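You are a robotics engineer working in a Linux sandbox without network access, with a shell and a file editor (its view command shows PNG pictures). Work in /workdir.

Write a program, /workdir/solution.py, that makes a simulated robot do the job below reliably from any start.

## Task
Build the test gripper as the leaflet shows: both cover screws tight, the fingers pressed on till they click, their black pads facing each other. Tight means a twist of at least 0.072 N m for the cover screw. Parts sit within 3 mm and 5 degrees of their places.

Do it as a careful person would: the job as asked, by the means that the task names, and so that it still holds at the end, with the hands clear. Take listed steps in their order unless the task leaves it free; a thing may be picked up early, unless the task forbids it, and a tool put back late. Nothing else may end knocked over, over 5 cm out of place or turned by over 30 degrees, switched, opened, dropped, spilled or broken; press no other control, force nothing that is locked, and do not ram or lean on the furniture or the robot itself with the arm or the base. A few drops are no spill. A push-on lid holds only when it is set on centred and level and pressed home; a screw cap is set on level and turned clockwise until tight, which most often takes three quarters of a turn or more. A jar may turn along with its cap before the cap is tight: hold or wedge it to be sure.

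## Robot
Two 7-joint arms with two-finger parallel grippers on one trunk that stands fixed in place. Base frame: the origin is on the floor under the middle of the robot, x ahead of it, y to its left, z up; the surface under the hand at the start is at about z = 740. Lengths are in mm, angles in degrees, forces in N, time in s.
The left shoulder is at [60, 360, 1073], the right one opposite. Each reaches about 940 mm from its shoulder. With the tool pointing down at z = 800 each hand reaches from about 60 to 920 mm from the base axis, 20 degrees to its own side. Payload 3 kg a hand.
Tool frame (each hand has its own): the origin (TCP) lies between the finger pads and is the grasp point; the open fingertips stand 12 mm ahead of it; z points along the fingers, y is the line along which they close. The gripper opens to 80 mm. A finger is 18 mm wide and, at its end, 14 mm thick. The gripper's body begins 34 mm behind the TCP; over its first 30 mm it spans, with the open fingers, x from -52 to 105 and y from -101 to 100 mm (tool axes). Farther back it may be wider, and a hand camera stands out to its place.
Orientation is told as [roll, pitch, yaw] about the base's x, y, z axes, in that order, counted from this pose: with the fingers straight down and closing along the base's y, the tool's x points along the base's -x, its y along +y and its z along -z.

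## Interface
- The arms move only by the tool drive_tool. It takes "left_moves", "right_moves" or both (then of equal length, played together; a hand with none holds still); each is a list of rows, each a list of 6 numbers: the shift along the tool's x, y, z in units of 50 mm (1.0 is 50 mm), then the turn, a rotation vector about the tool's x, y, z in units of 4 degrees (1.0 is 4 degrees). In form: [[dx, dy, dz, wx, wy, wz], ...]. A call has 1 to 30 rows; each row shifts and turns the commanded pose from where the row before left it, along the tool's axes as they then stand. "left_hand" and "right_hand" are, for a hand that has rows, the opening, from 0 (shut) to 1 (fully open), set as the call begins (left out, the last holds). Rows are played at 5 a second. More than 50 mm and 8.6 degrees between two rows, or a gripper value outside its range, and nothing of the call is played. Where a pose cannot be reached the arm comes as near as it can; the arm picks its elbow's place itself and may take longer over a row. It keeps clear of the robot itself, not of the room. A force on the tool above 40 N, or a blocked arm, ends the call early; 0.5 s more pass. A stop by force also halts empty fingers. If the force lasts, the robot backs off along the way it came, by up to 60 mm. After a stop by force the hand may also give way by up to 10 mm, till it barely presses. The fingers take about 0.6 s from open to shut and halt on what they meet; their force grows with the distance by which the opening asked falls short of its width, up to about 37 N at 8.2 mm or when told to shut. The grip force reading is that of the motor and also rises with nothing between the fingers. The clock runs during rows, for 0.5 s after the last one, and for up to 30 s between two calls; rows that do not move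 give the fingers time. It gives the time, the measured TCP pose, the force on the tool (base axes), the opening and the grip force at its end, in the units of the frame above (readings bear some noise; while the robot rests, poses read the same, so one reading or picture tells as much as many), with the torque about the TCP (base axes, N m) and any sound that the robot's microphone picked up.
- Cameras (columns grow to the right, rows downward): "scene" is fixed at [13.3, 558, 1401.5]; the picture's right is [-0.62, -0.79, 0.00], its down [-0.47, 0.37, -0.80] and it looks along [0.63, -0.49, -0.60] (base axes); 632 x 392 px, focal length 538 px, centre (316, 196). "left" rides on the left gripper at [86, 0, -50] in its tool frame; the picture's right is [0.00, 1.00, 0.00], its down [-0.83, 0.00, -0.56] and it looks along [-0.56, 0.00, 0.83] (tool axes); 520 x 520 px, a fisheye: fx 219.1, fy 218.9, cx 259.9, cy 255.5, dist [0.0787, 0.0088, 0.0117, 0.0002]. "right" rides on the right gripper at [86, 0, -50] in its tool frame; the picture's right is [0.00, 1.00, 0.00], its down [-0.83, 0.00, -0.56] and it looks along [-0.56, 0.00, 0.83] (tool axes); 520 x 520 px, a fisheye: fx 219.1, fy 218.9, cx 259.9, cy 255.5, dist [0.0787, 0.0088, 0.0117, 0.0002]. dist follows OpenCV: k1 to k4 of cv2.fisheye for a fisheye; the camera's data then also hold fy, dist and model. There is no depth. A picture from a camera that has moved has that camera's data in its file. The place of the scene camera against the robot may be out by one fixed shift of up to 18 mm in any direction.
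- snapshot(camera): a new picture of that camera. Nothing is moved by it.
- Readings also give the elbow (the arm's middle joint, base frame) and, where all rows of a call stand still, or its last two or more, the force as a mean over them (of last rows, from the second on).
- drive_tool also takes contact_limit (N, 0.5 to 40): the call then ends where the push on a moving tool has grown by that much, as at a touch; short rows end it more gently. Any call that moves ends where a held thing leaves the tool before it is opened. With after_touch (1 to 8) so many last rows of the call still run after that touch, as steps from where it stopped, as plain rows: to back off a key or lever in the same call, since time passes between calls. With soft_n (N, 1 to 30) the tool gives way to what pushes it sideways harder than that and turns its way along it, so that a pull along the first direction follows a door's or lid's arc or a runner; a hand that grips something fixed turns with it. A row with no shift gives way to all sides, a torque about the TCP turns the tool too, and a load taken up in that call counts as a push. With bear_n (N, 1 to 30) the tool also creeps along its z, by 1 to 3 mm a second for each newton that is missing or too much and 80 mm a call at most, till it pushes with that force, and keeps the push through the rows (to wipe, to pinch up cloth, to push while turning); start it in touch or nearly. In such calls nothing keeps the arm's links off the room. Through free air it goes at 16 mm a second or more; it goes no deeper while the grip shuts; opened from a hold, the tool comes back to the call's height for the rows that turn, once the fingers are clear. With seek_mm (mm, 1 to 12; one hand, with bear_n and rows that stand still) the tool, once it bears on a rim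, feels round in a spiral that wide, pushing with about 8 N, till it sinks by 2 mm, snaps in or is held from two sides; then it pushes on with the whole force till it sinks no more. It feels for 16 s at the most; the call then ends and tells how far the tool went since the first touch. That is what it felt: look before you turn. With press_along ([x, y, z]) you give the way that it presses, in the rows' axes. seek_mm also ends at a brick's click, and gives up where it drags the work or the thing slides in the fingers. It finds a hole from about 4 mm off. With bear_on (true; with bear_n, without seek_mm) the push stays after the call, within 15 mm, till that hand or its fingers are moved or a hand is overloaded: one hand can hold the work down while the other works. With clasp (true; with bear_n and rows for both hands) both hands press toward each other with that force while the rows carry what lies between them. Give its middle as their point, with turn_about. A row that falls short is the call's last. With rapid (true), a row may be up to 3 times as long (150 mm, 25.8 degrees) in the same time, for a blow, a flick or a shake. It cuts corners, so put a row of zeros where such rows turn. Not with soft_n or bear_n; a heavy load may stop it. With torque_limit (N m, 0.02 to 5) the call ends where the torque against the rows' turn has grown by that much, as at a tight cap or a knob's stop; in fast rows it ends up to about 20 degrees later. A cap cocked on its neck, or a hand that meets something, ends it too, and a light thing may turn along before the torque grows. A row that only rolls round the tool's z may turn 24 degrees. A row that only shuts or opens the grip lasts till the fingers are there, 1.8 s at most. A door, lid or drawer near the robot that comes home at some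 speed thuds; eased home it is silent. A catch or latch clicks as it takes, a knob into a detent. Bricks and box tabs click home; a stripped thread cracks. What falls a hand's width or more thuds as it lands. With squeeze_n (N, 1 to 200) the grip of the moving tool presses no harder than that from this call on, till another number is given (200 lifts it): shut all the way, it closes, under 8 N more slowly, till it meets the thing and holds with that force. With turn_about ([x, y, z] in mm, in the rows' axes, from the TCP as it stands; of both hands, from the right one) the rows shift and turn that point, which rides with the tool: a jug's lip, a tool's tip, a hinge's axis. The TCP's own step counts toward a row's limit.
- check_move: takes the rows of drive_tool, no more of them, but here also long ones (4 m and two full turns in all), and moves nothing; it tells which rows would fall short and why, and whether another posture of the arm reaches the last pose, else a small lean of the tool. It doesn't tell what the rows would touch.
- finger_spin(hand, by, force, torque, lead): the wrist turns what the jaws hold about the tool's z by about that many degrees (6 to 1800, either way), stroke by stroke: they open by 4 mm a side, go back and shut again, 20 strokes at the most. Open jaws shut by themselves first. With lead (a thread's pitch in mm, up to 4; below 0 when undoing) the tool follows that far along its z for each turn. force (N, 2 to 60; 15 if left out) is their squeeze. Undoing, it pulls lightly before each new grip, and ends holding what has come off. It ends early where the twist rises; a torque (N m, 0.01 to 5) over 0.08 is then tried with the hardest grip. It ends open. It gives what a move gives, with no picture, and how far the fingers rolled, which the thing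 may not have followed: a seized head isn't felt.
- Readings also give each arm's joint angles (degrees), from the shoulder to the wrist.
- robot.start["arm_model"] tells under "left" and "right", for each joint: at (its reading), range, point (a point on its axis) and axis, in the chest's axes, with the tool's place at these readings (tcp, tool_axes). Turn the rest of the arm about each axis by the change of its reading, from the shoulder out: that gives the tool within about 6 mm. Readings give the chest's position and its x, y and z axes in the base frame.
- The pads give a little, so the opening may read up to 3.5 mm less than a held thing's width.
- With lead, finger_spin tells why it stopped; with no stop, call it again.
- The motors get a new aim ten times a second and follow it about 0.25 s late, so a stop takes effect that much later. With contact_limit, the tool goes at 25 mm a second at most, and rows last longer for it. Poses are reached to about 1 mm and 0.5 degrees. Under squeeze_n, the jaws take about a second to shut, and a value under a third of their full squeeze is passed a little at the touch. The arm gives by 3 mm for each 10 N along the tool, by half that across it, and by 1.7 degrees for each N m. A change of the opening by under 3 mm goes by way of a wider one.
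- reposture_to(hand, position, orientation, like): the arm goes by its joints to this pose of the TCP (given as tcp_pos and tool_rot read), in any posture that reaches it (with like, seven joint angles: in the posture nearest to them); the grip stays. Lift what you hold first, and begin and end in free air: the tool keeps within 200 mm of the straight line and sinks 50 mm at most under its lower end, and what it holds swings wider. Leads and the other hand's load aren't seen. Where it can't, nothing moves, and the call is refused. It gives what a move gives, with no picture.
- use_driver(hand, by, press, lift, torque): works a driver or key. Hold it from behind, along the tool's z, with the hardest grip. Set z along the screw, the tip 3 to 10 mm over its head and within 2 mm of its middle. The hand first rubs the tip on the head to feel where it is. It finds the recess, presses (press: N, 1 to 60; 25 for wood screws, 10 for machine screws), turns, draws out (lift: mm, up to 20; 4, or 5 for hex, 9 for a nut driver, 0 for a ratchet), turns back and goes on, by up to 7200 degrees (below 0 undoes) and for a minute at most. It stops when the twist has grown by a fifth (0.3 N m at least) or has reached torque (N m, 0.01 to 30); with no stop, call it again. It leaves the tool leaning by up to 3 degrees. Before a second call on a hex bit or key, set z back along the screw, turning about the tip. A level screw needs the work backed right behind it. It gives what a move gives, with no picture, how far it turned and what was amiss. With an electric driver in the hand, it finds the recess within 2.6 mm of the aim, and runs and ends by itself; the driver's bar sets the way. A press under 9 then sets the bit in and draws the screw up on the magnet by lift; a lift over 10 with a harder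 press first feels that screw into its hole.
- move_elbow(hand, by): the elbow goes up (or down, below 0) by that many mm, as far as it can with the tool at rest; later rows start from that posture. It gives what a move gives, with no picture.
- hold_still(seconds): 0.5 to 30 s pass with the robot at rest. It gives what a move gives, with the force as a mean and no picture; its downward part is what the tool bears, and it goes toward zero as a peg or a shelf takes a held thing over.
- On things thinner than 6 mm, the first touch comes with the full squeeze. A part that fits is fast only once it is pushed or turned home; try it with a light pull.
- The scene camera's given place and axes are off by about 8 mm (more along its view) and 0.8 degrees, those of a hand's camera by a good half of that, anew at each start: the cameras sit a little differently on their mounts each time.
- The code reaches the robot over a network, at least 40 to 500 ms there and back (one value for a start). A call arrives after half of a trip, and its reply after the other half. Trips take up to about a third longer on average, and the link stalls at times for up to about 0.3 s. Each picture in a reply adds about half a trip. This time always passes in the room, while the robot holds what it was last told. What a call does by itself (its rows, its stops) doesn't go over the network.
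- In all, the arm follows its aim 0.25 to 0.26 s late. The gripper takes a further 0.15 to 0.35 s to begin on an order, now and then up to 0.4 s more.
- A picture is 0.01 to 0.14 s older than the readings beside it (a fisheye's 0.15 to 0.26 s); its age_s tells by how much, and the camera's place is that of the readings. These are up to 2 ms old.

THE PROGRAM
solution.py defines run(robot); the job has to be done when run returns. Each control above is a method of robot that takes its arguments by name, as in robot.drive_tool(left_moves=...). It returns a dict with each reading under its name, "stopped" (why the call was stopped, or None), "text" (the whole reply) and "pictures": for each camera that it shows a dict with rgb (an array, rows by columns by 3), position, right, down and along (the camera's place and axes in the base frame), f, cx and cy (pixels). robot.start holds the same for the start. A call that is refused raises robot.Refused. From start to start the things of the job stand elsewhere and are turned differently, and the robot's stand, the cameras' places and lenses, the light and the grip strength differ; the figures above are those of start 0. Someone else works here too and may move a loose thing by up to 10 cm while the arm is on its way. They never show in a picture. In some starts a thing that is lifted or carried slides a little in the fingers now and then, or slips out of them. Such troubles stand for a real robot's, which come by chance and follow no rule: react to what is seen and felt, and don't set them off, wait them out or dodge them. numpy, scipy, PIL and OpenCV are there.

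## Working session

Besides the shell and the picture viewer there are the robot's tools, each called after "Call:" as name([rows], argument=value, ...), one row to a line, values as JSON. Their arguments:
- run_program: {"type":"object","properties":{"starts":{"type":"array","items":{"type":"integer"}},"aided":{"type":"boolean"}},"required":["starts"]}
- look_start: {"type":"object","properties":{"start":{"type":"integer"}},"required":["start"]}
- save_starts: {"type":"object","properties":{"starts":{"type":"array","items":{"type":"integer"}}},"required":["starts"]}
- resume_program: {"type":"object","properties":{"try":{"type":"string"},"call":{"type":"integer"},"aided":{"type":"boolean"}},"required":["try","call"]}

Start 0 reads:
clock: 0.0
left_tcp_pos: [574.3, 234.2, 1021.0]
left_tool_rot: [0.0, 0.0, 0.0]
left_wrist_force: [-0.5, 0.4, 0.3]
left_torque: [0.0, 0.01, -0.02]
left_finger_gap: 80.1
left_finger_force: 0.1
left_joint angles: [8.3, 0.1, 5.5, 126.2, 0.0, 53.7, 13.7]
left_elbow: [140.7, 337.4, 1388.5]
right_tcp_pos: [525.4, -233.2, 1042.8]
right_tool_rot: [0.0, 0.0, 0.0]
right_wrist_force: [-0.2, -1.0, -0.9]
right_torque: [-0.01, 0.02, -0.01]
right_finger_gap: 80.1
right_finger_force: 0.0
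right_joint angles: [9.4, -9.3, 5.7, 133.6, 1.1, 55.7, 14.4]
right_elbow: [89.1, -347.0, 1397.9]
chest position: [0.0, 0.1, 1073.2]
chest axes: [[1.0, 0.0, 0.0], [0.0, 1.0, 0.0], [0.0, 0.0, 1.0]]
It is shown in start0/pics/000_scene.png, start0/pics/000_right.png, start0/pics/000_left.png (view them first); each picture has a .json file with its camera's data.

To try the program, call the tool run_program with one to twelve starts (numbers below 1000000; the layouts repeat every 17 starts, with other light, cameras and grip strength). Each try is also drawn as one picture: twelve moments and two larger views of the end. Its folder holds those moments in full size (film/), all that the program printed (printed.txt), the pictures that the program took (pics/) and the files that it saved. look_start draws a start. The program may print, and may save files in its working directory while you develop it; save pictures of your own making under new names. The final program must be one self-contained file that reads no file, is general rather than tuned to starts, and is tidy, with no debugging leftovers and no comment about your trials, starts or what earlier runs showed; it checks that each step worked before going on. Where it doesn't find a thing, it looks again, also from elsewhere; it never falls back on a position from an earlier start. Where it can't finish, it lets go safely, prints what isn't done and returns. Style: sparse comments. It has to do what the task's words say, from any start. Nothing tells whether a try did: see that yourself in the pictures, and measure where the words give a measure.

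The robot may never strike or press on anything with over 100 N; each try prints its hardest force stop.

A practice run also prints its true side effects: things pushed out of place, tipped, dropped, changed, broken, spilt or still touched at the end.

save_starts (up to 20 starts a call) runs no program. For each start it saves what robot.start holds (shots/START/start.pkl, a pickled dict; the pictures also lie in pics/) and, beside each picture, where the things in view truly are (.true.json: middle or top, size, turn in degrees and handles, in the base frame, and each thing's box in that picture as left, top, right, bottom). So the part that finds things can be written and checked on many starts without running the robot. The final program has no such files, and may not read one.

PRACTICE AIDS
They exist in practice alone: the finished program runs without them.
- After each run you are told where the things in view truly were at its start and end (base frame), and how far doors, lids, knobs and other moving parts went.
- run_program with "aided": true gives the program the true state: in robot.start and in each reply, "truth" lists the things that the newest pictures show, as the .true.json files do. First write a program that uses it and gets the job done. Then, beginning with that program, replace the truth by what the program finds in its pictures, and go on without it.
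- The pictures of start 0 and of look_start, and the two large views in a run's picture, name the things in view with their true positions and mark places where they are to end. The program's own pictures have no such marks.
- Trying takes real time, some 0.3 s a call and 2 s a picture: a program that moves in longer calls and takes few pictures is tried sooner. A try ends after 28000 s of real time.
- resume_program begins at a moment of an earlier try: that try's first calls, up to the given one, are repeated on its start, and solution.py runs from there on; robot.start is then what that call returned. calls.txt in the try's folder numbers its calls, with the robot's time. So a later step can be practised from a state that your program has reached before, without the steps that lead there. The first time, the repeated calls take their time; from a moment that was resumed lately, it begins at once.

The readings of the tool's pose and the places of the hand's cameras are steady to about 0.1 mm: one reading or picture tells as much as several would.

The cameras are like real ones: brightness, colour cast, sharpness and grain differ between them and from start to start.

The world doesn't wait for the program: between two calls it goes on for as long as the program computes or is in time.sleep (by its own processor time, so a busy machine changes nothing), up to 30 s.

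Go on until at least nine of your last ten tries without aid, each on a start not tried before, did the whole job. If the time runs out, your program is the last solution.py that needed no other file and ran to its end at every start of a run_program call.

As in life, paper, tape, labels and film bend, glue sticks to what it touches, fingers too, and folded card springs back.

```bash
cd /workdir; ls -laR . | head -50; cat start0/pics/*.json; nproc; free -g; python -c "import sys, cv2, scipy, numpy; print(sys.version, cv2.__version__, scipy.__version__, numpy.__version__)"
```

```text
.:
total 16
drwxr-xr-x  4 agent agent 4096 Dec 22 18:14 .
drwxr-xr-x 22 root  root  4096 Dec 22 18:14 ..
drwxr-xr-x  2 agent agent 4096 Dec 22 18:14 pics
drwxr-xr-x  3 agent agent 4096 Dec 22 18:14 start0

./pics:
total 8
drwxr-xr-x 2 agent agent 4096 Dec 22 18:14 .
drwxr-xr-x 4 agent agent 4096 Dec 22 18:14 ..

./start0:
total 12
drwxr-xr-x 3 agent agent 4096 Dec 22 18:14 .
drwxr-xr-x 4 agent agent 4096 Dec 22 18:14 ..
drwxr-xr-x 2 agent agent 4096 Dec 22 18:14 pics

./start0/pics:
total 964
drwxr-xr-x 2 agent agent   4096 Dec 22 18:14 .
drwxr-xr-x 3 agent agent   4096 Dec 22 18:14 ..
-rw-r--r-- 1 agent agent    267 Jan  1  1970 000_left.json
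-rw-r--r-- 1 agent agent 312614 Jan  1  1970 000_left.png
-rw-r--r-- 1 agent agent    268 Jan  1  1970 000_right.json
-rw-r--r-- 1 agent agent 310166 Jan  1  1970 000_right.png
-rw-r--r-- 1 agent agent    195 Jan  1  1970 000_scene.json
-rw-r--r-- 1 agent agent 336004 Jan  1  1970 000_scene.png
{"position": [486.9, 234.2, 1070.9], "right": [0.0002, 1.0, -0.0016], "down": [0.827, 0.0007, 0.5621], "along": [0.5621, -0.0014, -0.827], "f": 219.1, "cx": 259.9, "cy": 255.5, "fy": 218.9, "dist": [0.0787, 0.0088, 0.0117, 0.0002], "model": "fisheye", "age_s": 0.185}{"position": [439.2, -232.9, 1092.6], "right": [-0.0004, 1.0, -0.0016], "down": [0.827, 0.0013, 0.5621], "along": [0.5621, -0.0011, -0.827], "f": 219.1, "cx": 259.9, "cy": 255.5, "fy": 218.9, "dist": [0.0787, 0.0088, 0.0117, 0.0002], "model": "fisheye", "age_s": 0.19}{"position": [13.3, 558.0, 1401.5], "right": [-0.6156, -0.7881, 0.0], "down": [-0.4711, 0.368, -0.8016], "along": [0.6317, -0.4935, -0.5979], "f": 538.5, "cx": 316.0, "cy": 196.0, "age_s": 0.081}2
               total        used        free      shared  buff/cache   available
Mem:               3           0           3           0           0           3
Swap:              0           0           0
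3.13.15 (main, Aug  5 2026, 12:25:43) [GCC 15.3.0] 4.12.0 1.16.1 2.3.5
```

View /workdir/start0/pics/000_scene.png

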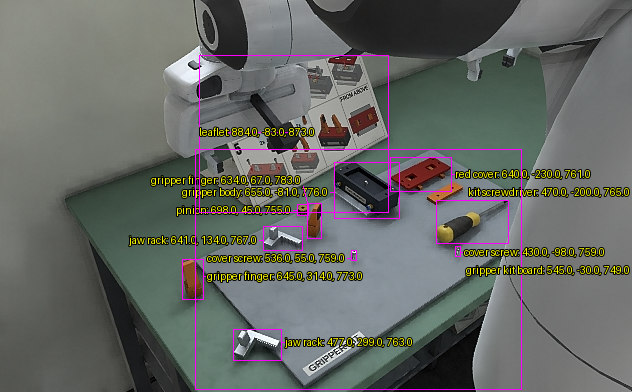

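View /workdir/start0/pics/000_right.png

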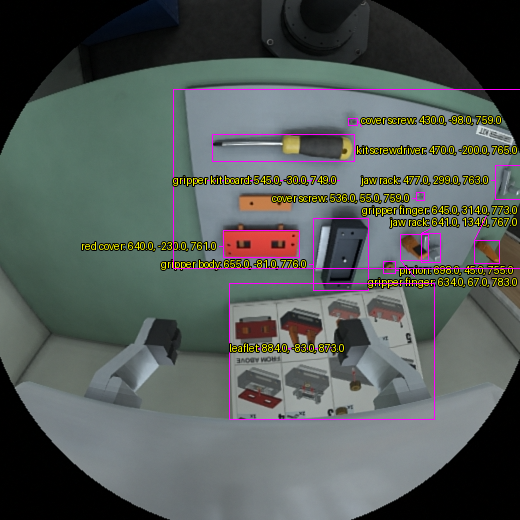

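View /workdir/start0/pics/000_left.png

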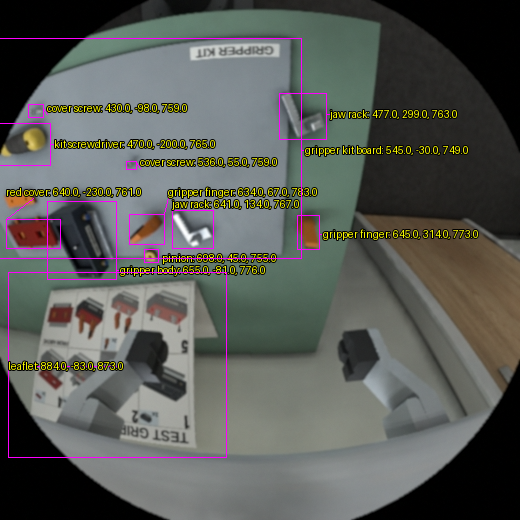

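Call:
save_starts(starts=[0,1,2,3,4,5,6,7,8,9,10,11,12,13,14,15,16])

```text
shots/0: start.pkl, pics/000_scene.true.json, pics/000_right.true.json, pics/000_left.true.json
shots/1: start.pkl, pics/000_scene.true.json, pics/000_right.true.json, pics/000_left.true.json
shots/2: start.pkl, pics/000_scene.true.json, pics/000_right.true.json, pics/000_left.true.json
shots/3: start.pkl, pics/000_scene.true.json, pics/000_right.true.json, pics/000_left.true.json
shots/4: start.pkl, pics/000_scene.true.json, pics/000_right.true.json, pics/000_left.true.json
shots/5: start.pkl, pics/000_scene.true.json, pics/000_right.true.json, pics/000_left.true.json
shots/6: start.pkl, pics/000_scene.true.json, pics/000_right.true.json, pics/000_left.true.json
shots/7: start.pkl, pics/000_scene.true.json, pics/000_right.true.json, pics/000_left.true.json
shots/8: start.pkl, pics/000_scene.true.json, pics/000_right.true.json, pics/000_left.true.json
shots/9: start.pkl, pics/000_scene.true.json, pics/000_right.true.json, pics/000_left.true.json
shots/10: start.pkl, pics/000_scene.true.json, pics/000_right.true.json, pics/000_left.true.json
shots/11: start.pkl, pics/000_scene.true.json, pics/000_right.true.json, pics/000_left.true.json
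shots/12: start.pkl, pics/000_scene.true.json, pics/000_right.true.json, pics/000_left.true.json
shots/13: start.pkl, pics/000_scene.true.json, pics/000_right.true.json, pics/000_left.true.json
shots/14: start.pkl, pics/000_scene.true.json, pics/000_right.true.json, pics/000_left.true.json
shots/15: start.pkl, pics/000_scene.true.json, pics/000_right.true.json, pics/000_left.true.json
shots/16: start.pkl, pics/000_scene.true.json, pics/000_right.true.json, pics/000_left.true.json
```

```bash
cd /workdir; ls -R shots/0; cat shots/0/pics/000_scene.true.json; echo; python -c "
import pickle
s=pickle.load(open('shots/0/start.pkl','rb'))
for k,v in s.items():
    if k=='pictures':
        for c,p in v.items():
            print(c,{a:(b if a!='rgb' else b.shape) for a,b in p.items()})
    else: print(k,v)
"; pip list 2>/dev/null
```

```text
shots/0:
pics
start.pkl

shots/0/pics:
000_left.json
000_left.png
000_left.true.json
000_right.json
000_right.png
000_right.true.json
000_scene.json
000_scene.png
000_scene.true.json
{"time_s": 0.0, "things": [{"name": "gripper body", "centre": [655.0, -81.0, 776.0], "size": [132.0, 84.0, 52.0], "yaw": -180.0, "tilt": 0, "foot_top_z": [750.0, 801.0], "box": [334, 162, 399, 218]}, {"name": "pinion", "centre": [698.0, 45.0, 755.0], "size": [20.0, 20.0, 11.0], "yaw": -175.0, "tilt": 0, "foot_top_z": [750.0, 761.0], "box": [297, 204, 308, 215]}, {"name": "red cover", "centre": [640.0, -230.0, 761.0], "size": [132.0, 54.0, 6.0], "yaw": -90.0, "tilt": 0, "foot_top_z": [758.0, 764.0], "box": [390, 157, 451, 191]}, {"name": "jaw rack", "centre": [477.0, 299.0, 763.0], "size": [57.0, 42.0, 34.0], "yaw": -156.0, "tilt": 13, "foot_top_z": [740.0, 786.0], "box": [233, 329, 281, 360]}, {"name": "jaw rack", "centre": [641.0, 134.0, 767.0], "size": [57.0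, 42.0, 34.0], "yaw": -160.0, "tilt": 0, "foot_top_z": [750.0, 784.0], "box": [263, 226, 302, 250]}, {"name": "gripper finger", "centre": [634.0, 67.0, 783.0], "size": [22.0, 23.0, 66.0], "yaw": -148.0, "tilt": 0, "foot_top_z": [750.0, 816.0], "box": [307, 203, 321, 238]}, {"name": "cover screw", "centre": [430.0, -98.0, 759.0], "size": [9.0, 9.0, 18.0], "yaw": 1.0, "tilt": 0, "foot_top_z": [750.0, 768.0], "box": [455, 246, 460, 256]}, {"name": "gripper finger", "centre": [645.0, 314.0, 773.0], "size": [22.0, 23.0, 66.0], "yaw": -7.0, "tilt": 0, "foot_top_z": [740.0, 806.0], "box": [182, 259, 203, 299]}, {"name": "cover screw", "centre": [536.0, 55.0, 759.0], "size": [9.0, 9.0, 18.0], "yaw": -106.0, "tilt": 0, "foot_top_z": [750.0, 768.0], "box": [351, 250, 356, 260]}, {"name": "kit screwdriver", "centre": [470.0, -200.0, 765.0], "size": [204.0, 34.0, 31.0], "yaw": -90.0, "tilt": 0, "foot_top_z": [750.0, 781.0], "handles": [[470.0, -144.0, 765.0]], "box": [436, 200, 508, 243]}, {"name": "gripper kit board", "centre": [545.0, -30.0, 749.0], "size": [620.0, 320.0, 18.0], "yaw": -90.0, "tilt": 0, "foot_top_z": [740.0, 758.0], "box": [195, 149, 521, 389]}, {"name": "leaflet", "centre": [884.0, -83.0, 873.0], "size": [420.0, 193.0, 265.0], "yaw": -83.0, "tilt": 0, "foot_top_z": [740.0, 1005.0], "box": [199, 55, 388, 212]}]}
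stopped None
text clock: 0.0
left_tcp_pos: [574.3, 234.2, 1021.0]
left_tool_rot: [0.0, 0.0, 0.0]
left_wrist_force: [-0.5, 0.4, 0.3]
left_torque: [0.0, 0.01, -0.02]
left_finger_gap: 80.1
left_finger_force: 0.1
left_joint angles: [8.3, 0.1, 5.5, 126.2, 0.0, 53.7, 13.7]
left_elbow: [140.7, 337.4, 1388.5]
right_tcp_pos: [525.4, -233.2, 1042.8]
right_tool_rot: [0.0, 0.0, 0.0]
right_wrist_force: [-0.2, -1.0, -0.9]
right_torque: [-0.01, 0.02, -0.01]
right_finger_gap: 80.1
right_finger_force: 0.0
right_joint angles: [9.4, -9.3, 5.7, 133.6, 1.1, 55.7, 14.4]
right_elbow: [89.1, -347.0, 1397.9]
chest position: [0.0, 0.1, 1073.2]
chest axes: [[1.0, 0.0, 0.0], [0.0, 1.0, 0.0], [0.0, 0.0, 1.0]]
clock 0.0
left_tcp_pos [574.3, 234.2, 1021.0]
left_tool_rot [0.0, 0.0, 0.0]
left_wrist_force [-0.5, 0.4, 0.3]
left_torque [0.0, 0.01, -0.02]
left_finger_gap 80.1
left_finger_force 0.1
left_joint angles [8.3, 0.1, 5.5, 126.2, 0.0, 53.7, 13.7]
left_elbow [140.7, 337.4, 1388.5]
right_tcp_pos [525.4, -233.2, 1042.8]
right_tool_rot [0.0, 0.0, 0.0]
right_wrist_force [-0.2, -1.0, -0.9]
right_torque [-0.01, 0.02, -0.01]
right_finger_gap 80.1
right_finger_force 0.0
right_joint angles [9.4, -9.3, 5.7, 133.6, 1.1, 55.7, 14.4]
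right_elbow [89.1, -347.0, 1397.9]
chest position [0.0, 0.1, 1073.2]
chest axes [[1.0, 0.0, 0.0], [0.0, 1.0, 0.0], [0.0, 0.0, 1.0]]
scene {'position': array([  13.3,  558. , 1401.5]), 'right': array([-0.6156, -0.7881,  0.    ]), 'down': array([-0.4711,  0.368 , -0.8016]), 'along': array([ 0.6317, -0.4935, -0.5979]), 'f': 538.5, 'cx': 316.0, 'cy': 196.0, 'age_s': 0.081, 'rgb': (392, 632, 3)}
right {'position': array([ 439.2, -232.9, 1092.6]), 'right': array([-4.0e-04,  1.0e+00, -1.6e-03]), 'down': array([0.827 , 0.0013, 0.5621]), 'along': array([ 0.5621, -0.0011, -0.827 ]), 'f': 219.1, 'cx': 259.9, 'cy': 255.5, 'fy': 218.9, 'dist': array([0.0787, 0.0088, 0.0117, 0.0002]), 'model': 'fisheye', 'age_s': 0.19, 'rgb': (520, 520, 3)}
left {'position': array([ 486.9,  234.2, 1070.9]), 'right': array([ 2.0e-04,  1.0e+00, -1.6e-03]), 'down': array([8.270e-01, 7.000e-04, 5.621e-01]), 'along': array([ 0.5621, -0.0014, -0.827 ]), 'f': 219.1, 'cx': 259.9, 'cy': 255.5, 'fy': 218.9, 'dist': array([0.0787, 0.0088, 0.0117, 0.0002]), 'model': 'fisheye', 'age_s': 0.185, 'rgb': (520, 520, 3)}
arm_model {'left': {'at': [8.26, 0.07, 5.47, 126.23, -0.01, 53.7, 13.74], 'range': [[-164.0, 164.0], [-99.0, 99.0], [-164.0, 164.0], [6.0, 174.0], [-164.0, 164.0], [-33.0, 179.0], [-209.0, 119.0]], 'point': [[60.0, 360.0, 0.0], [60.0, 360.0, 0.0], [60.4, 359.9, 316.0], [140.5, 340.3, 315.9], [488.6, 255.2, 155.0], [488.6, 255.2, 155.0], [574.1, 234.3, 48.0]], 'axis': [[0.0, 0.0, -1.0], [0.1437, 0.9896, 0.0], [-0.0013, 0.0002, -1.0], [0.2375, 0.9714, -0.0001], [-0.7828, 0.1915, 0.592], [0.2376, 0.9714, 0.0], [0.0, 0.0, 1.0]], 'slides': [False, False, False, False, False, False, False], 'tcp': [574.1, 234.3, -52.0], 'tool_axes': [[-1.0, 0.0001, 0.0], [0.0001, 1.0, 0.0], [0.0, 0.0, -1.0]]}, 'right': {'at':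 [9.44, -9.3, 5.65, 133.57, 1.11, 55.69, 14.4], 'range': [[-164.0, 164.0], [-99.0, 99.0], [-164.0, 164.0], [6.0, 174.0], [-164.0, 164.0], [-33.0, 179.0], [-209.0, 119.0]], 'point': [[60.0, -360.0, 0.0], [60.0, -360.0, 0.0], [9.6, -368.4, 311.8], [88.2, -347.1, 325.1], [440.1, -255.1, 176.8], [440.1, -255.1, 176.8], [525.3, -233.2, 69.8]], 'axis': [[0.0, 0.0, 1.0], [-0.164, 0.9865, 0.0], [-0.1595, -0.0265, 0.9868], [-0.2591, 0.9657, -0.0159], [0.8001, 0.2054, -0.5636], [-0.2486, 0.9686, 0.0], [0.0, 0.0, -1.0]], 'slides': [False, False, False, False, False, False, False], 'tcp': [525.3, -233.2, -30.2], 'tool_axes': [[-1.0, 0.0, 0.0], [0.0, 1.0, 0.0], [0.0, 0.0, -1.0]]}}
```

```bash
cd /workdir; python -c "
import json,glob
for s in range(17):
    d={}
    for c in ['scene','left','right']:
        for t in json.load(open(f'shots/{s}/pics/000_{c}.true.json'))['things']:
            d[(t['name'],tuple(t['centre']))]=t
    print('---',s)
    for k in sorted(d):
        t=d[k]; print('  ',t['name'],t['centre'],t['size'],t['yaw'],t['tilt'],t['foot_top_z'])
"
python -c "
from PIL import Image
ims=[Image.open(f'shots/{s}/pics/000_scene.png') for s in range(17)]
print([i.size for i in ims])
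for k in range(0,17,6):
    W=Image.new('RGB',(1280,1200))
    for j,i in enumerate(ims[k:k+6]): W.paste(i,(j%2*640,j//2*400))
    W.save(f'/tmp/m{k}.png')
"
```

```text
--- 0
   cover screw [430.0, -98.0, 759.0] [9.0, 9.0, 18.0] 1.0 0 [750.0, 768.0]
   cover screw [536.0, 55.0, 759.0] [9.0, 9.0, 18.0] -106.0 0 [750.0, 768.0]
   gripper body [655.0, -81.0, 776.0] [132.0, 84.0, 52.0] -180.0 0 [750.0, 801.0]
   gripper finger [634.0, 67.0, 783.0] [22.0, 23.0, 66.0] -148.0 0 [750.0, 816.0]
   gripper finger [645.0, 314.0, 773.0] [22.0, 23.0, 66.0] -7.0 0 [740.0, 806.0]
   gripper kit board [545.0, -30.0, 749.0] [620.0, 320.0, 18.0] -90.0 0 [740.0, 758.0]
   jaw rack [477.0, 299.0, 763.0] [57.0, 42.0, 34.0] -156.0 13 [740.0, 786.0]
   jaw rack [641.0, 134.0, 767.0] [57.0, 42.0, 34.0] -160.0 0 [750.0, 784.0]
   kit screwdriver [470.0, -200.0, 765.0] [204.0, 34.0, 31.0] -90.0 0 [750.0, 781.0]
   leaflet [884.0, -83.0, 873.0] [420.0, 193.0, 265.0] -83.0 0 [740.0, 1005.0]
   pinion [698.0, 45.0, 755.0] [20.0, 20.0, 11.0] -175.0 0 [750.0, 761.0]
   red cover [640.0, -230.0, 761.0] [132.0, 54.0, 6.0] -90.0 0 [758.0, 764.0]
--- 1
   cover screw [688.0, -87.0, 759.0] [9.0, 9.0, 18.0] 125.0 0 [750.0, 768.0]
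   cover screw [722.0, -229.0, 743.0] [9.0, 9.0, 18.0] 60.0 80 [736.0, 751.0]
   gripper body [595.0, -126.0, 776.0] [132.0, 84.0, 52.0] -89.0 0 [750.0, 801.0]
   gripper finger [612.0, 54.0, 783.0] [22.0, 23.0, 66.0] 160.0 0 [750.0, 816.0]
   gripper finger [723.0, 2.0, 773.0] [22.0, 23.0, 66.0] -80.0 0 [740.0, 806.0]
   gripper kit board [550.0, -127.0, 749.0] [620.0, 320.0, 18.0] -89.0 0 [740.0, 758.0]
   jaw rack [442.0, -138.0, 767.0] [57.0, 42.0, 34.0] 21.0 0 [750.0, 784.0]
   jaw rack [461.0, 164.0, 767.0] [57.0, 42.0, 34.0] 31.0 0 [750.0, 784.0]
   kit screwdriver [479.0, -299.0, 765.0] [204.0, 34.0, 31.0] -89.0 0 [750.0, 781.0]
   pinion [522.0, -39.0, 755.0] [20.0, 20.0, 11.0] 32.0 0 [750.0, 761.0]
   red cover [649.0, -325.0, 761.0] [132.0, 54.0, 6.0] -89.0 0 [758.0, 764.0]
--- 2
   cover screw [534.0, -287.0, 759.0] [9.0, 9.0, 18.0] 48.0 0 [750.0, 768.0]
   gripper body [560.0, -131.0, 776.0] [132.0, 84.0, 52.0] 121.0 0 [750.0, 801.0]
   gripper finger [633.0, -1.0, 783.0] [22.0, 23.0, 66.0] 137.0 0 [750.0, 816.0]
   gripper finger [754.0, 70.0, 751.0] [22.0, 23.0, 66.0] -92.0 93 [738.0, 764.0]
   gripper kit board [550.0, -155.0, 749.0] [620.0, 320.0, 18.0] -89.0 0 [740.0, 758.0]
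   jaw rack [606.0, 127.0, 767.0] [57.0, 42.0, 34.0] -29.0 0 [750.0, 784.0]
   jaw rack [723.0, -158.0, 762.0] [57.0, 42.0, 34.0] 112.0 18 [740.0, 785.0]
   kit screwdriver [478.0, -326.0, 765.0] [204.0, 34.0, 31.0] -89.0 0 [750.0, 781.0]
   leaflet [897.0, -33.0, 873.0] [420.0, 193.0, 265.0] -86.0 0 [740.0, 1005.0]
   pinion [500.0, 165.0, 749.0] [20.0, 20.0, 11.0] 3.0 90 [736.0, 763.0]
   red cover [648.0, -353.0, 761.0] [132.0, 54.0, 6.0] -89.0 0 [758.0, 764.0]
--- 3
   cover screw [384.0, -16.0, 759.0] [9.0, 9.0, 18.0] 46.0 0 [750.0, 768.0]
   cover screw [413.0, -87.0, 759.0] [9.0, 9.0, 18.0] -17.0 0 [750.0, 768.0]
   gripper body [581.0, -82.0, 776.0] [132.0, 84.0, 52.0] -179.0 0 [750.0, 801.0]
   gripper finger [380.0, 81.0, 783.0] [22.0, 23.0, 66.0] 12.0 0 [750.0, 816.0]
   gripper finger [438.0, 194.0, 783.0] [22.0, 23.0, 66.0] -129.0 0 [750.0, 816.0]
   gripper kit board [531.0, -104.0, 749.0] [620.0, 320.0, 18.0] -90.0 0 [740.0, 758.0]
   jaw rack [674.0, 124.0, 767.0] [57.0, 42.0, 34.0] 103.0 0 [750.0, 784.0]
   jaw rack [743.0, -36.0, 757.0] [57.0, 42.0, 34.0] 72.0 0 [740.0, 774.0]
   kit screwdriver [457.0, -274.0, 765.0] [204.0, 34.0, 31.0] -90.0 0 [750.0, 781.0]
   pinion [417.0, -7.0, 755.0] [20.0, 20.0, 11.0] 103.0 0 [750.0, 761.0]
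   red cover [627.0, -304.0, 761.0] [132.0, 54.0, 6.0] -90.0 0 [758.0, 764.0]
--- 4
   cover screw [794.0, -206.0, 759.0] [9.0, 9.0, 18.0] 95.0 0 [750.0, 768.0]
   gripper body [756.0, -113.0, 776.0] [132.0, 84.0, 52.0] -90.0 0 [750.0, 801.0]
   gripper finger [559.0, 38.0, 783.0] [22.0, 23.0, 66.0] -37.0 0 [750.0, 816.0]
   gripper finger [863.0, 45.0, 783.0] [22.0, 23.0, 66.0] 0.0 0 [750.0, 816.0]
   jaw rack [650.0, -115.0, 767.0] [57.0, 42.0, 34.0] -42.0 0 [750.0, 784.0]
   jaw rack [765.0, 2.0, 767.0] [57.0, 42.0, 34.0] 105.0 0 [750.0, 784.0]
   kit screwdriver [637.0, -284.0, 765.0] [204.0, 34.0, 31.0] -90.0 0 [750.0, 781.0]
   pinion [686.0, -21.0, 755.0] [20.0, 20.0, 11.0] -105.0 0 [750.0, 761.0]
   red cover [808.0, -312.0, 761.0] [132.0, 54.0, 6.0] -90.0 0 [758.0, 764.0]
--- 5
   gripper body [644.0, -150.0, 776.0] [132.0, 84.0, 52.0] -22.0 0 [750.0, 801.0]
   gripper finger [457.0, 18.0, 783.0] [22.0, 23.0, 66.0] -127.0 0 [750.0, 816.0]
   gripper finger [578.0, 256.0, 773.0] [22.0, 23.0, 66.0] 137.0 0 [740.0, 806.0]
   gripper kit board [582.0, -103.0, 749.0] [620.0, 320.0, 18.0] -91.0 0 [740.0, 758.0]
   jaw rack [530.0, -25.0, 767.0] [57.0, 42.0, 34.0] 30.0 0 [750.0, 784.0]
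   jaw rack [684.0, 182.0, 767.0] [57.0, 42.0, 34.0] -33.0 0 [750.0, 784.0]
   kit screwdriver [505.0, -272.0, 765.0] [204.0, 34.0, 31.0] -91.0 0 [750.0, 781.0]
   pinion [527.0, 116.0, 755.0] [20.0, 20.0, 11.0] -10.0 0 [750.0, 761.0]
   red cover [675.0, -304.0, 761.0] [132.0, 54.0, 6.0] -91.0 0 [758.0, 764.0]
--- 6
   gripper body [692.0, -37.0, 776.0] [132.0, 84.0, 52.0] -88.0 0 [750.0, 801.0]
   gripper finger [578.0, -55.0, 783.0] [22.0, 23.0, 66.0] 129.0 0 [750.0, 816.0]
   gripper finger [793.0, 201.0, 783.0] [22.0, 23.0, 66.0] 64.0 0 [750.0, 816.0]
   gripper kit board [647.0, -38.0, 749.0] [620.0, 320.0, 18.0] -88.0 0 [740.0, 758.0]
   jaw rack [579.0, 96.0, 767.0] [57.0, 42.0, 34.0] -112.0 0 [750.0, 784.0]
   jaw rack [842.0, -94.0, 759.0] [57.0, 42.0, 34.0] 59.0 15 [733.0, 784.0]
   kit screwdriver [579.0, -211.0, 765.0] [204.0, 34.0, 31.0] -88.0 0 [750.0, 781.0]
   leaflet [989.0, -9.0, 873.0] [420.0, 193.0, 265.0] -89.0 0 [740.0, 1005.0]
   pinion [495.0, 58.0, 755.0] [20.0, 20.0, 11.0] -28.0 0 [750.0, 761.0]
   red cover [750.0, -234.0, 761.0] [132.0, 54.0, 6.0] -88.0 0 [758.0, 764.0]
--- 7
   cover screw [371.0, -139.0, 759.0] [9.0, 9.0, 18.0] -132.0 0 [750.0, 768.0]
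   cover screw [606.0, -119.0, 759.0] [9.0, 9.0, 18.0] 145.0 0 [750.0, 768.0]
   gripper body [471.0, -71.0, 776.0] [132.0, 84.0, 52.0] 6.0 0 [750.0, 801.0]
   gripper finger [582.0, 210.0, 783.0] [22.0, 23.0, 66.0] -12.0 0 [750.0, 816.0]
   gripper finger [672.0, 150.0, 773.0] [22.0, 23.0, 66.0] 172.0 0 [740.0, 806.0]
   gripper kit board [495.0, -80.0, 749.0] [620.0, 320.0, 18.0] -90.0 0 [740.0, 758.0]
   jaw rack [392.0, 44.0, 767.0] [57.0, 42.0, 34.0] 116.0 0 [750.0, 784.0]
   jaw rack [499.0, 257.0, 757.0] [57.0, 42.0, 34.0] -22.0 0 [740.0, 774.0]
   kit screwdriver [420.0, -250.0, 765.0] [204.0, 34.0, 31.0] -90.0 0 [750.0, 781.0]
   leaflet [850.0, -81.0, 873.0] [420.0, 193.0, 265.0] -88.0 0 [740.0, 1005.0]
   pinion [608.0, 41.0, 755.0] [20.0, 20.0, 11.0] 25.0 0 [750.0, 761.0]
   red cover [590.0, -280.0, 761.0] [132.0, 54.0, 6.0] -90.0 0 [758.0, 764.0]
--- 8
   gripper body [534.0, -10.0, 776.0] [132.0, 84.0, 52.0] -90.0 0 [750.0, 801.0]
   gripper finger [369.0, 121.0, 773.0] [22.0, 23.0, 66.0] 28.0 0 [740.0, 806.0]
   gripper finger [395.0, 64.0, 783.0] [22.0, 23.0, 66.0] 37.0 0 [750.0, 816.0]
   gripper kit board [545.0, -80.0, 749.0] [620.0, 320.0, 18.0] -90.0 0 [740.0, 758.0]
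   jaw rack [543.0, 117.0, 767.0] [57.0, 42.0, 34.0] 160.0 0 [750.0, 784.0]
   jaw rack [696.0, 186.0, 767.0] [57.0, 42.0, 34.0] -45.0 0 [750.0, 784.0]
   kit screwdriver [470.0, -250.0, 765.0] [204.0, 34.0, 31.0] -90.0 0 [750.0, 781.0]
   pinion [443.0, -85.0, 755.0] [20.0, 20.0, 11.0] -120.0 0 [750.0, 761.0]
   red cover [640.0, -280.0, 761.0] [132.0, 54.0, 6.0] -90.0 0 [758.0, 764.0]
--- 9
   cover screw [364.0, -83.0, 759.0] [9.0, 9.0, 18.0] 148.0 0 [750.0, 768.0]
   cover screw [665.0, -248.0, 749.0] [9.0, 9.0, 18.0] 80.0 0 [740.0, 758.0]
   gripper body [630.0, -73.0, 776.0] [132.0, 84.0, 52.0] 65.0 0 [750.0, 802.0]
   gripper finger [511.0, 300.0, 773.0] [22.0, 23.0, 66.0] 132.0 0 [740.0, 806.0]
   gripper finger [577.0, 309.0, 751.0] [22.0, 23.0, 66.0] 60.0 93 [738.0, 764.0]
   gripper kit board [486.0, -49.0, 749.0] [620.0, 320.0, 18.0] -89.0 0 [740.0, 758.0]
   jaw rack [396.0, -7.0, 767.0] [57.0, 42.0, 34.0] -135.0 0 [750.0, 784.0]
   jaw rack [584.0, 78.0, 767.0] [57.0, 42.0, 34.0] 138.0 0 [750.0, 784.0]
   kit screwdriver [413.0, -220.0, 765.0] [204.0, 34.0, 31.0] -89.0 0 [750.0, 781.0]
   leaflet [852.0, 43.0, 873.0] [420.0, 193.0, 265.0] -90.0 0 [740.0, 1005.0]
   pinion [388.0, 117.0, 755.0] [20.0, 20.0, 11.0] 132.0 0 [750.0, 761.0]
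   red cover [583.0, -248.0, 761.0] [132.0, 54.0, 6.0] -89.0 0 [758.0, 764.0]
--- 10
   cover screw [674.0, 96.0, 759.0] [9.0, 9.0, 18.0] 93.0 0 [750.0, 768.0]
   cover screw [704.0, -48.0, 759.0] [9.0, 9.0, 18.0] -18.0 0 [750.0, 768.0]
   gripper body [797.0, -43.0, 776.0] [132.0, 84.0, 52.0] 124.0 0 [750.0, 801.0]
   gripper finger [519.0, 164.0, 783.0] [22.0, 23.0, 66.0] 125.0 0 [750.0, 816.0]
   gripper finger [753.0, 265.0, 783.0] [22.0, 23.0, 66.0] 19.0 0 [750.0, 816.0]
   gripper kit board [645.0, -30.0, 749.0] [620.0, 320.0, 18.0] -90.0 0 [740.0, 758.0]
   jaw rack [606.0, 59.0, 767.0] [57.0, 42.0, 34.0] 141.0 0 [750.0, 784.0]
   jaw rack [690.0, 240.0, 767.0] [57.0, 42.0, 34.0] 12.0 0 [750.0, 784.0]
   kit screwdriver [570.0, -200.0, 765.0] [204.0, 34.0, 31.0] -90.0 0 [750.0, 781.0]
   pinion [836.0, 66.0, 745.0] [20.0, 20.0, 11.0] -159.0 0 [740.0, 751.0]
   red cover [740.0, -230.0, 761.0] [132.0, 54.0, 6.0] -90.0 0 [758.0, 764.0]
--- 11
   cover screw [590.0, 11.0, 759.0] [9.0, 9.0, 18.0] -36.0 0 [750.0, 768.0]
   gripper body [507.0, 86.0, 776.0] [132.0, 84.0, 52.0] -103.0 0 [750.0, 801.0]
   gripper finger [606.0, 234.0, 783.0] [22.0, 23.0, 66.0] 73.0 0 [750.0, 816.0]
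   gripper finger [766.0, 30.0, 783.0] [22.0, 23.0, 66.0] 179.0 0 [750.0, 816.0]
   gripper kit board [609.0, -65.0, 749.0] [620.0, 320.0, 18.0] -91.0 0 [740.0, 758.0]
   jaw rack [715.0, 262.0, 764.0] [57.0, 42.0, 34.0] 65.0 12 [740.0, 787.0]
   jaw rack [769.0, -41.0, 767.0] [57.0, 42.0, 34.0] -40.0 0 [750.0, 784.0]
   kit screwdriver [532.0, -234.0, 765.0] [204.0, 34.0, 31.0] -91.0 0 [750.0, 781.0]
   pinion [578.0, -97.0, 755.0] [20.0, 20.0, 11.0] -65.0 0 [750.0, 761.0]
   red cover [701.0, -266.0, 761.0] [132.0, 54.0, 6.0] -91.0 0 [758.0, 764.0]
--- 12
   cover screw [563.0, -266.0, 759.0] [9.0, 9.0, 18.0] -65.0 0 [750.0, 768.0]
   cover screw [667.0, -148.0, 759.0] [9.0, 9.0, 18.0] -42.0 0 [750.0, 768.0]
   gripper body [460.0, -13.0, 776.0] [132.0, 84.0, 52.0] -168.0 0 [750.0, 801.0]
   gripper finger [591.0, 254.0, 783.0] [22.0, 23.0, 66.0] -9.0 0 [750.0, 816.0]
   gripper finger [736.0, 187.0, 783.0] [22.0, 23.0, 66.0] 9.0 0 [750.0, 816.0]
   gripper kit board [583.0, -47.0, 749.0] [620.0, 320.0, 18.0] -91.0 0 [740.0, 758.0]
   jaw rack [448.0, 211.0, 767.0] [57.0, 42.0, 34.0] -60.0 0 [750.0, 784.0]
   jaw rack [652.0, 288.0, 762.0] [57.0, 42.0, 34.0] -96.0 12 [740.0, 785.0]
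   kit screwdriver [505.0, -215.0, 765.0] [204.0, 34.0, 31.0] -91.0 0 [750.0, 781.0]
   leaflet [918.0, -120.0, 873.0] [420.0, 193.0, 265.0] -90.0 0 [740.0, 1005.0]
   pinion [461.0, 123.0, 755.0] [20.0, 20.0, 11.0] -35.0 0 [750.0, 761.0]
   red cover [674.0, -249.0, 761.0] [132.0, 54.0, 6.0] -91.0 0 [758.0, 764.0]
--- 13
   cover screw [505.0, -81.0, 759.0] [9.0, 9.0, 18.0] 21.0 0 [750.0, 768.0]
   cover screw [556.0, 27.0, 759.0] [9.0, 9.0, 18.0] 10.0 0 [750.0, 768.0]
   gripper body [675.0, -1.0, 772.0] [132.0, 84.0, 52.0] 104.0 8 [739.0, 804.0]
   gripper finger [374.0, 92.0, 783.0] [22.0, 23.0, 66.0] 32.0 0 [750.0, 816.0]
   gripper finger [596.0, 333.0, 751.0] [22.0, 23.0, 66.0] -12.0 93 [738.0, 764.0]
   gripper kit board [490.0, -23.0, 749.0] [620.0, 320.0, 18.0] -89.0 0 [740.0, 758.0]
   jaw rack [365.0, -13.0, 767.0] [57.0, 42.0, 34.0] -87.0 0 [750.0, 784.0]
   jaw rack [523.0, 95.0, 767.0] [57.0, 42.0, 34.0] -86.0 0 [750.0, 784.0]
   kit screwdriver [418.0, -195.0, 765.0] [204.0, 34.0, 31.0] -89.0 0 [750.0, 781.0]
   leaflet [859.0, 36.0, 873.0] [420.0, 193.0, 265.0] -85.0 0 [740.0, 1005.0]
   pinion [655.0, 255.0, 750.0] [20.0, 20.0, 11.0] 90.0 35 [740.0, 760.0]
   red cover [588.0, -222.0, 761.0] [132.0, 54.0, 6.0] -89.0 0 [758.0, 764.0]
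--- 14
   gripper body [754.0, -136.0, 774.0] [132.0, 84.0, 52.0] 158.0 5 [742.0, 806.0]
   gripper finger [526.0, 54.0, 783.0] [22.0, 23.0, 66.0] 115.0 0 [750.0, 816.0]
   gripper finger [541.0, 159.0, 783.0] [22.0, 23.0, 66.0] 167.0 0 [750.0, 816.0]
   gripper kit board [597.0, -76.0, 749.0] [620.0, 320.0, 18.0] -91.0 0 [740.0, 758.0]
   jaw rack [468.0, 20.0, 767.0] [57.0, 42.0, 34.0] 81.0 0 [750.0, 784.0]
   jaw rack [656.0, 161.0, 767.0] [57.0, 42.0, 34.0] -17.0 0 [750.0, 784.0]
   kit screwdriver [521.0, -245.0, 765.0] [204.0, 34.0, 31.0] -91.0 0 [750.0, 781.0]
   pinion [509.0, 244.0, 750.0] [20.0, 20.0, 11.0] -146.0 36 [738.0, 763.0]
   red cover [691.0, -277.0, 761.0] [132.0, 54.0, 6.0] -91.0 0 [758.0, 764.0]
--- 15
   cover screw [626.0, -56.0, 759.0] [9.0, 9.0, 18.0] -108.0 0 [750.0, 768.0]
   gripper body [791.0, -5.0, 776.0] [132.0, 84.0, 52.0] -135.0 0 [750.0, 801.0]
   gripper finger [628.0, -11.0, 783.0] [22.0, 23.0, 66.0] 64.0 0 [750.0, 816.0]
   gripper finger [645.0, 207.0, 783.0] [22.0, 23.0, 66.0] -136.0 0 [750.0, 816.0]
   gripper kit board [684.0, -39.0, 749.0] [620.0, 320.0, 18.0] -88.0 0 [740.0, 758.0]
   jaw rack [584.0, 87.0, 767.0] [57.0, 42.0, 34.0] 85.0 0 [750.0, 784.0]
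   jaw rack [734.0, 125.0, 767.0] [57.0, 42.0, 34.0] 5.0 0 [750.0, 784.0]
   kit screwdriver [614.0, -211.0, 765.0] [204.0, 34.0, 31.0] -88.0 0 [750.0, 781.0]
   pinion [676.0, -206.0, 755.0] [20.0, 20.0, 11.0] 168.0 0 [750.0, 761.0]
   red cover [785.0, -236.0, 761.0] [132.0, 54.0, 6.0] -88.0 0 [758.0, 764.0]
--- 16
   cover screw [445.0, 60.0, 759.0] [9.0, 9.0, 18.0] 160.0 0 [750.0, 768.0]
   cover screw [483.0, -15.0, 759.0] [9.0, 9.0, 18.0] 34.0 0 [750.0, 768.0]
   gripper body [752.0, -71.0, 774.0] [132.0, 84.0, 52.0] -103.0 5 [743.0, 805.0]
   gripper finger [508.0, 125.0, 783.0] [22.0, 23.0, 66.0] -57.0 0 [750.0, 816.0]
   gripper finger [715.0, 45.0, 783.0] [22.0, 23.0, 66.0] -146.0 0 [750.0, 816.0]
   gripper kit board [595.0, -30.0, 749.0] [620.0, 320.0, 18.0] -90.0 0 [740.0, 758.0]
   jaw rack [548.0, 58.0, 767.0] [57.0, 42.0, 34.0] -44.0 0 [750.0, 784.0]
   jaw rack [594.0, -152.0, 767.0] [57.0, 42.0, 34.0] -39.0 0 [750.0, 784.0]
   kit screwdriver [520.0, -200.0, 765.0] [204.0, 34.0, 31.0] -90.0 0 [750.0, 781.0]
   leaflet [948.0, 45.0, 873.0] [420.0, 193.0, 265.0] -95.0 0 [740.0, 1005.0]
   pinion [778.0, 135.0, 745.0] [20.0, 20.0, 11.0] -129.0 0 [740.0, 751.0]
   red cover [690.0, -230.0, 761.0] [132.0, 54.0, 6.0] -90.0 0 [758.0, 764.0]
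[(632, 392), (632, 392), (632, 392), (632, 392), (632, 392), (632, 392), (632, 392), (632, 392), (632, 392), (632, 392), (632, 392), (632, 392), (632, 392), (632, 392), (632, 392), (632, 392), (632, 392)]
```

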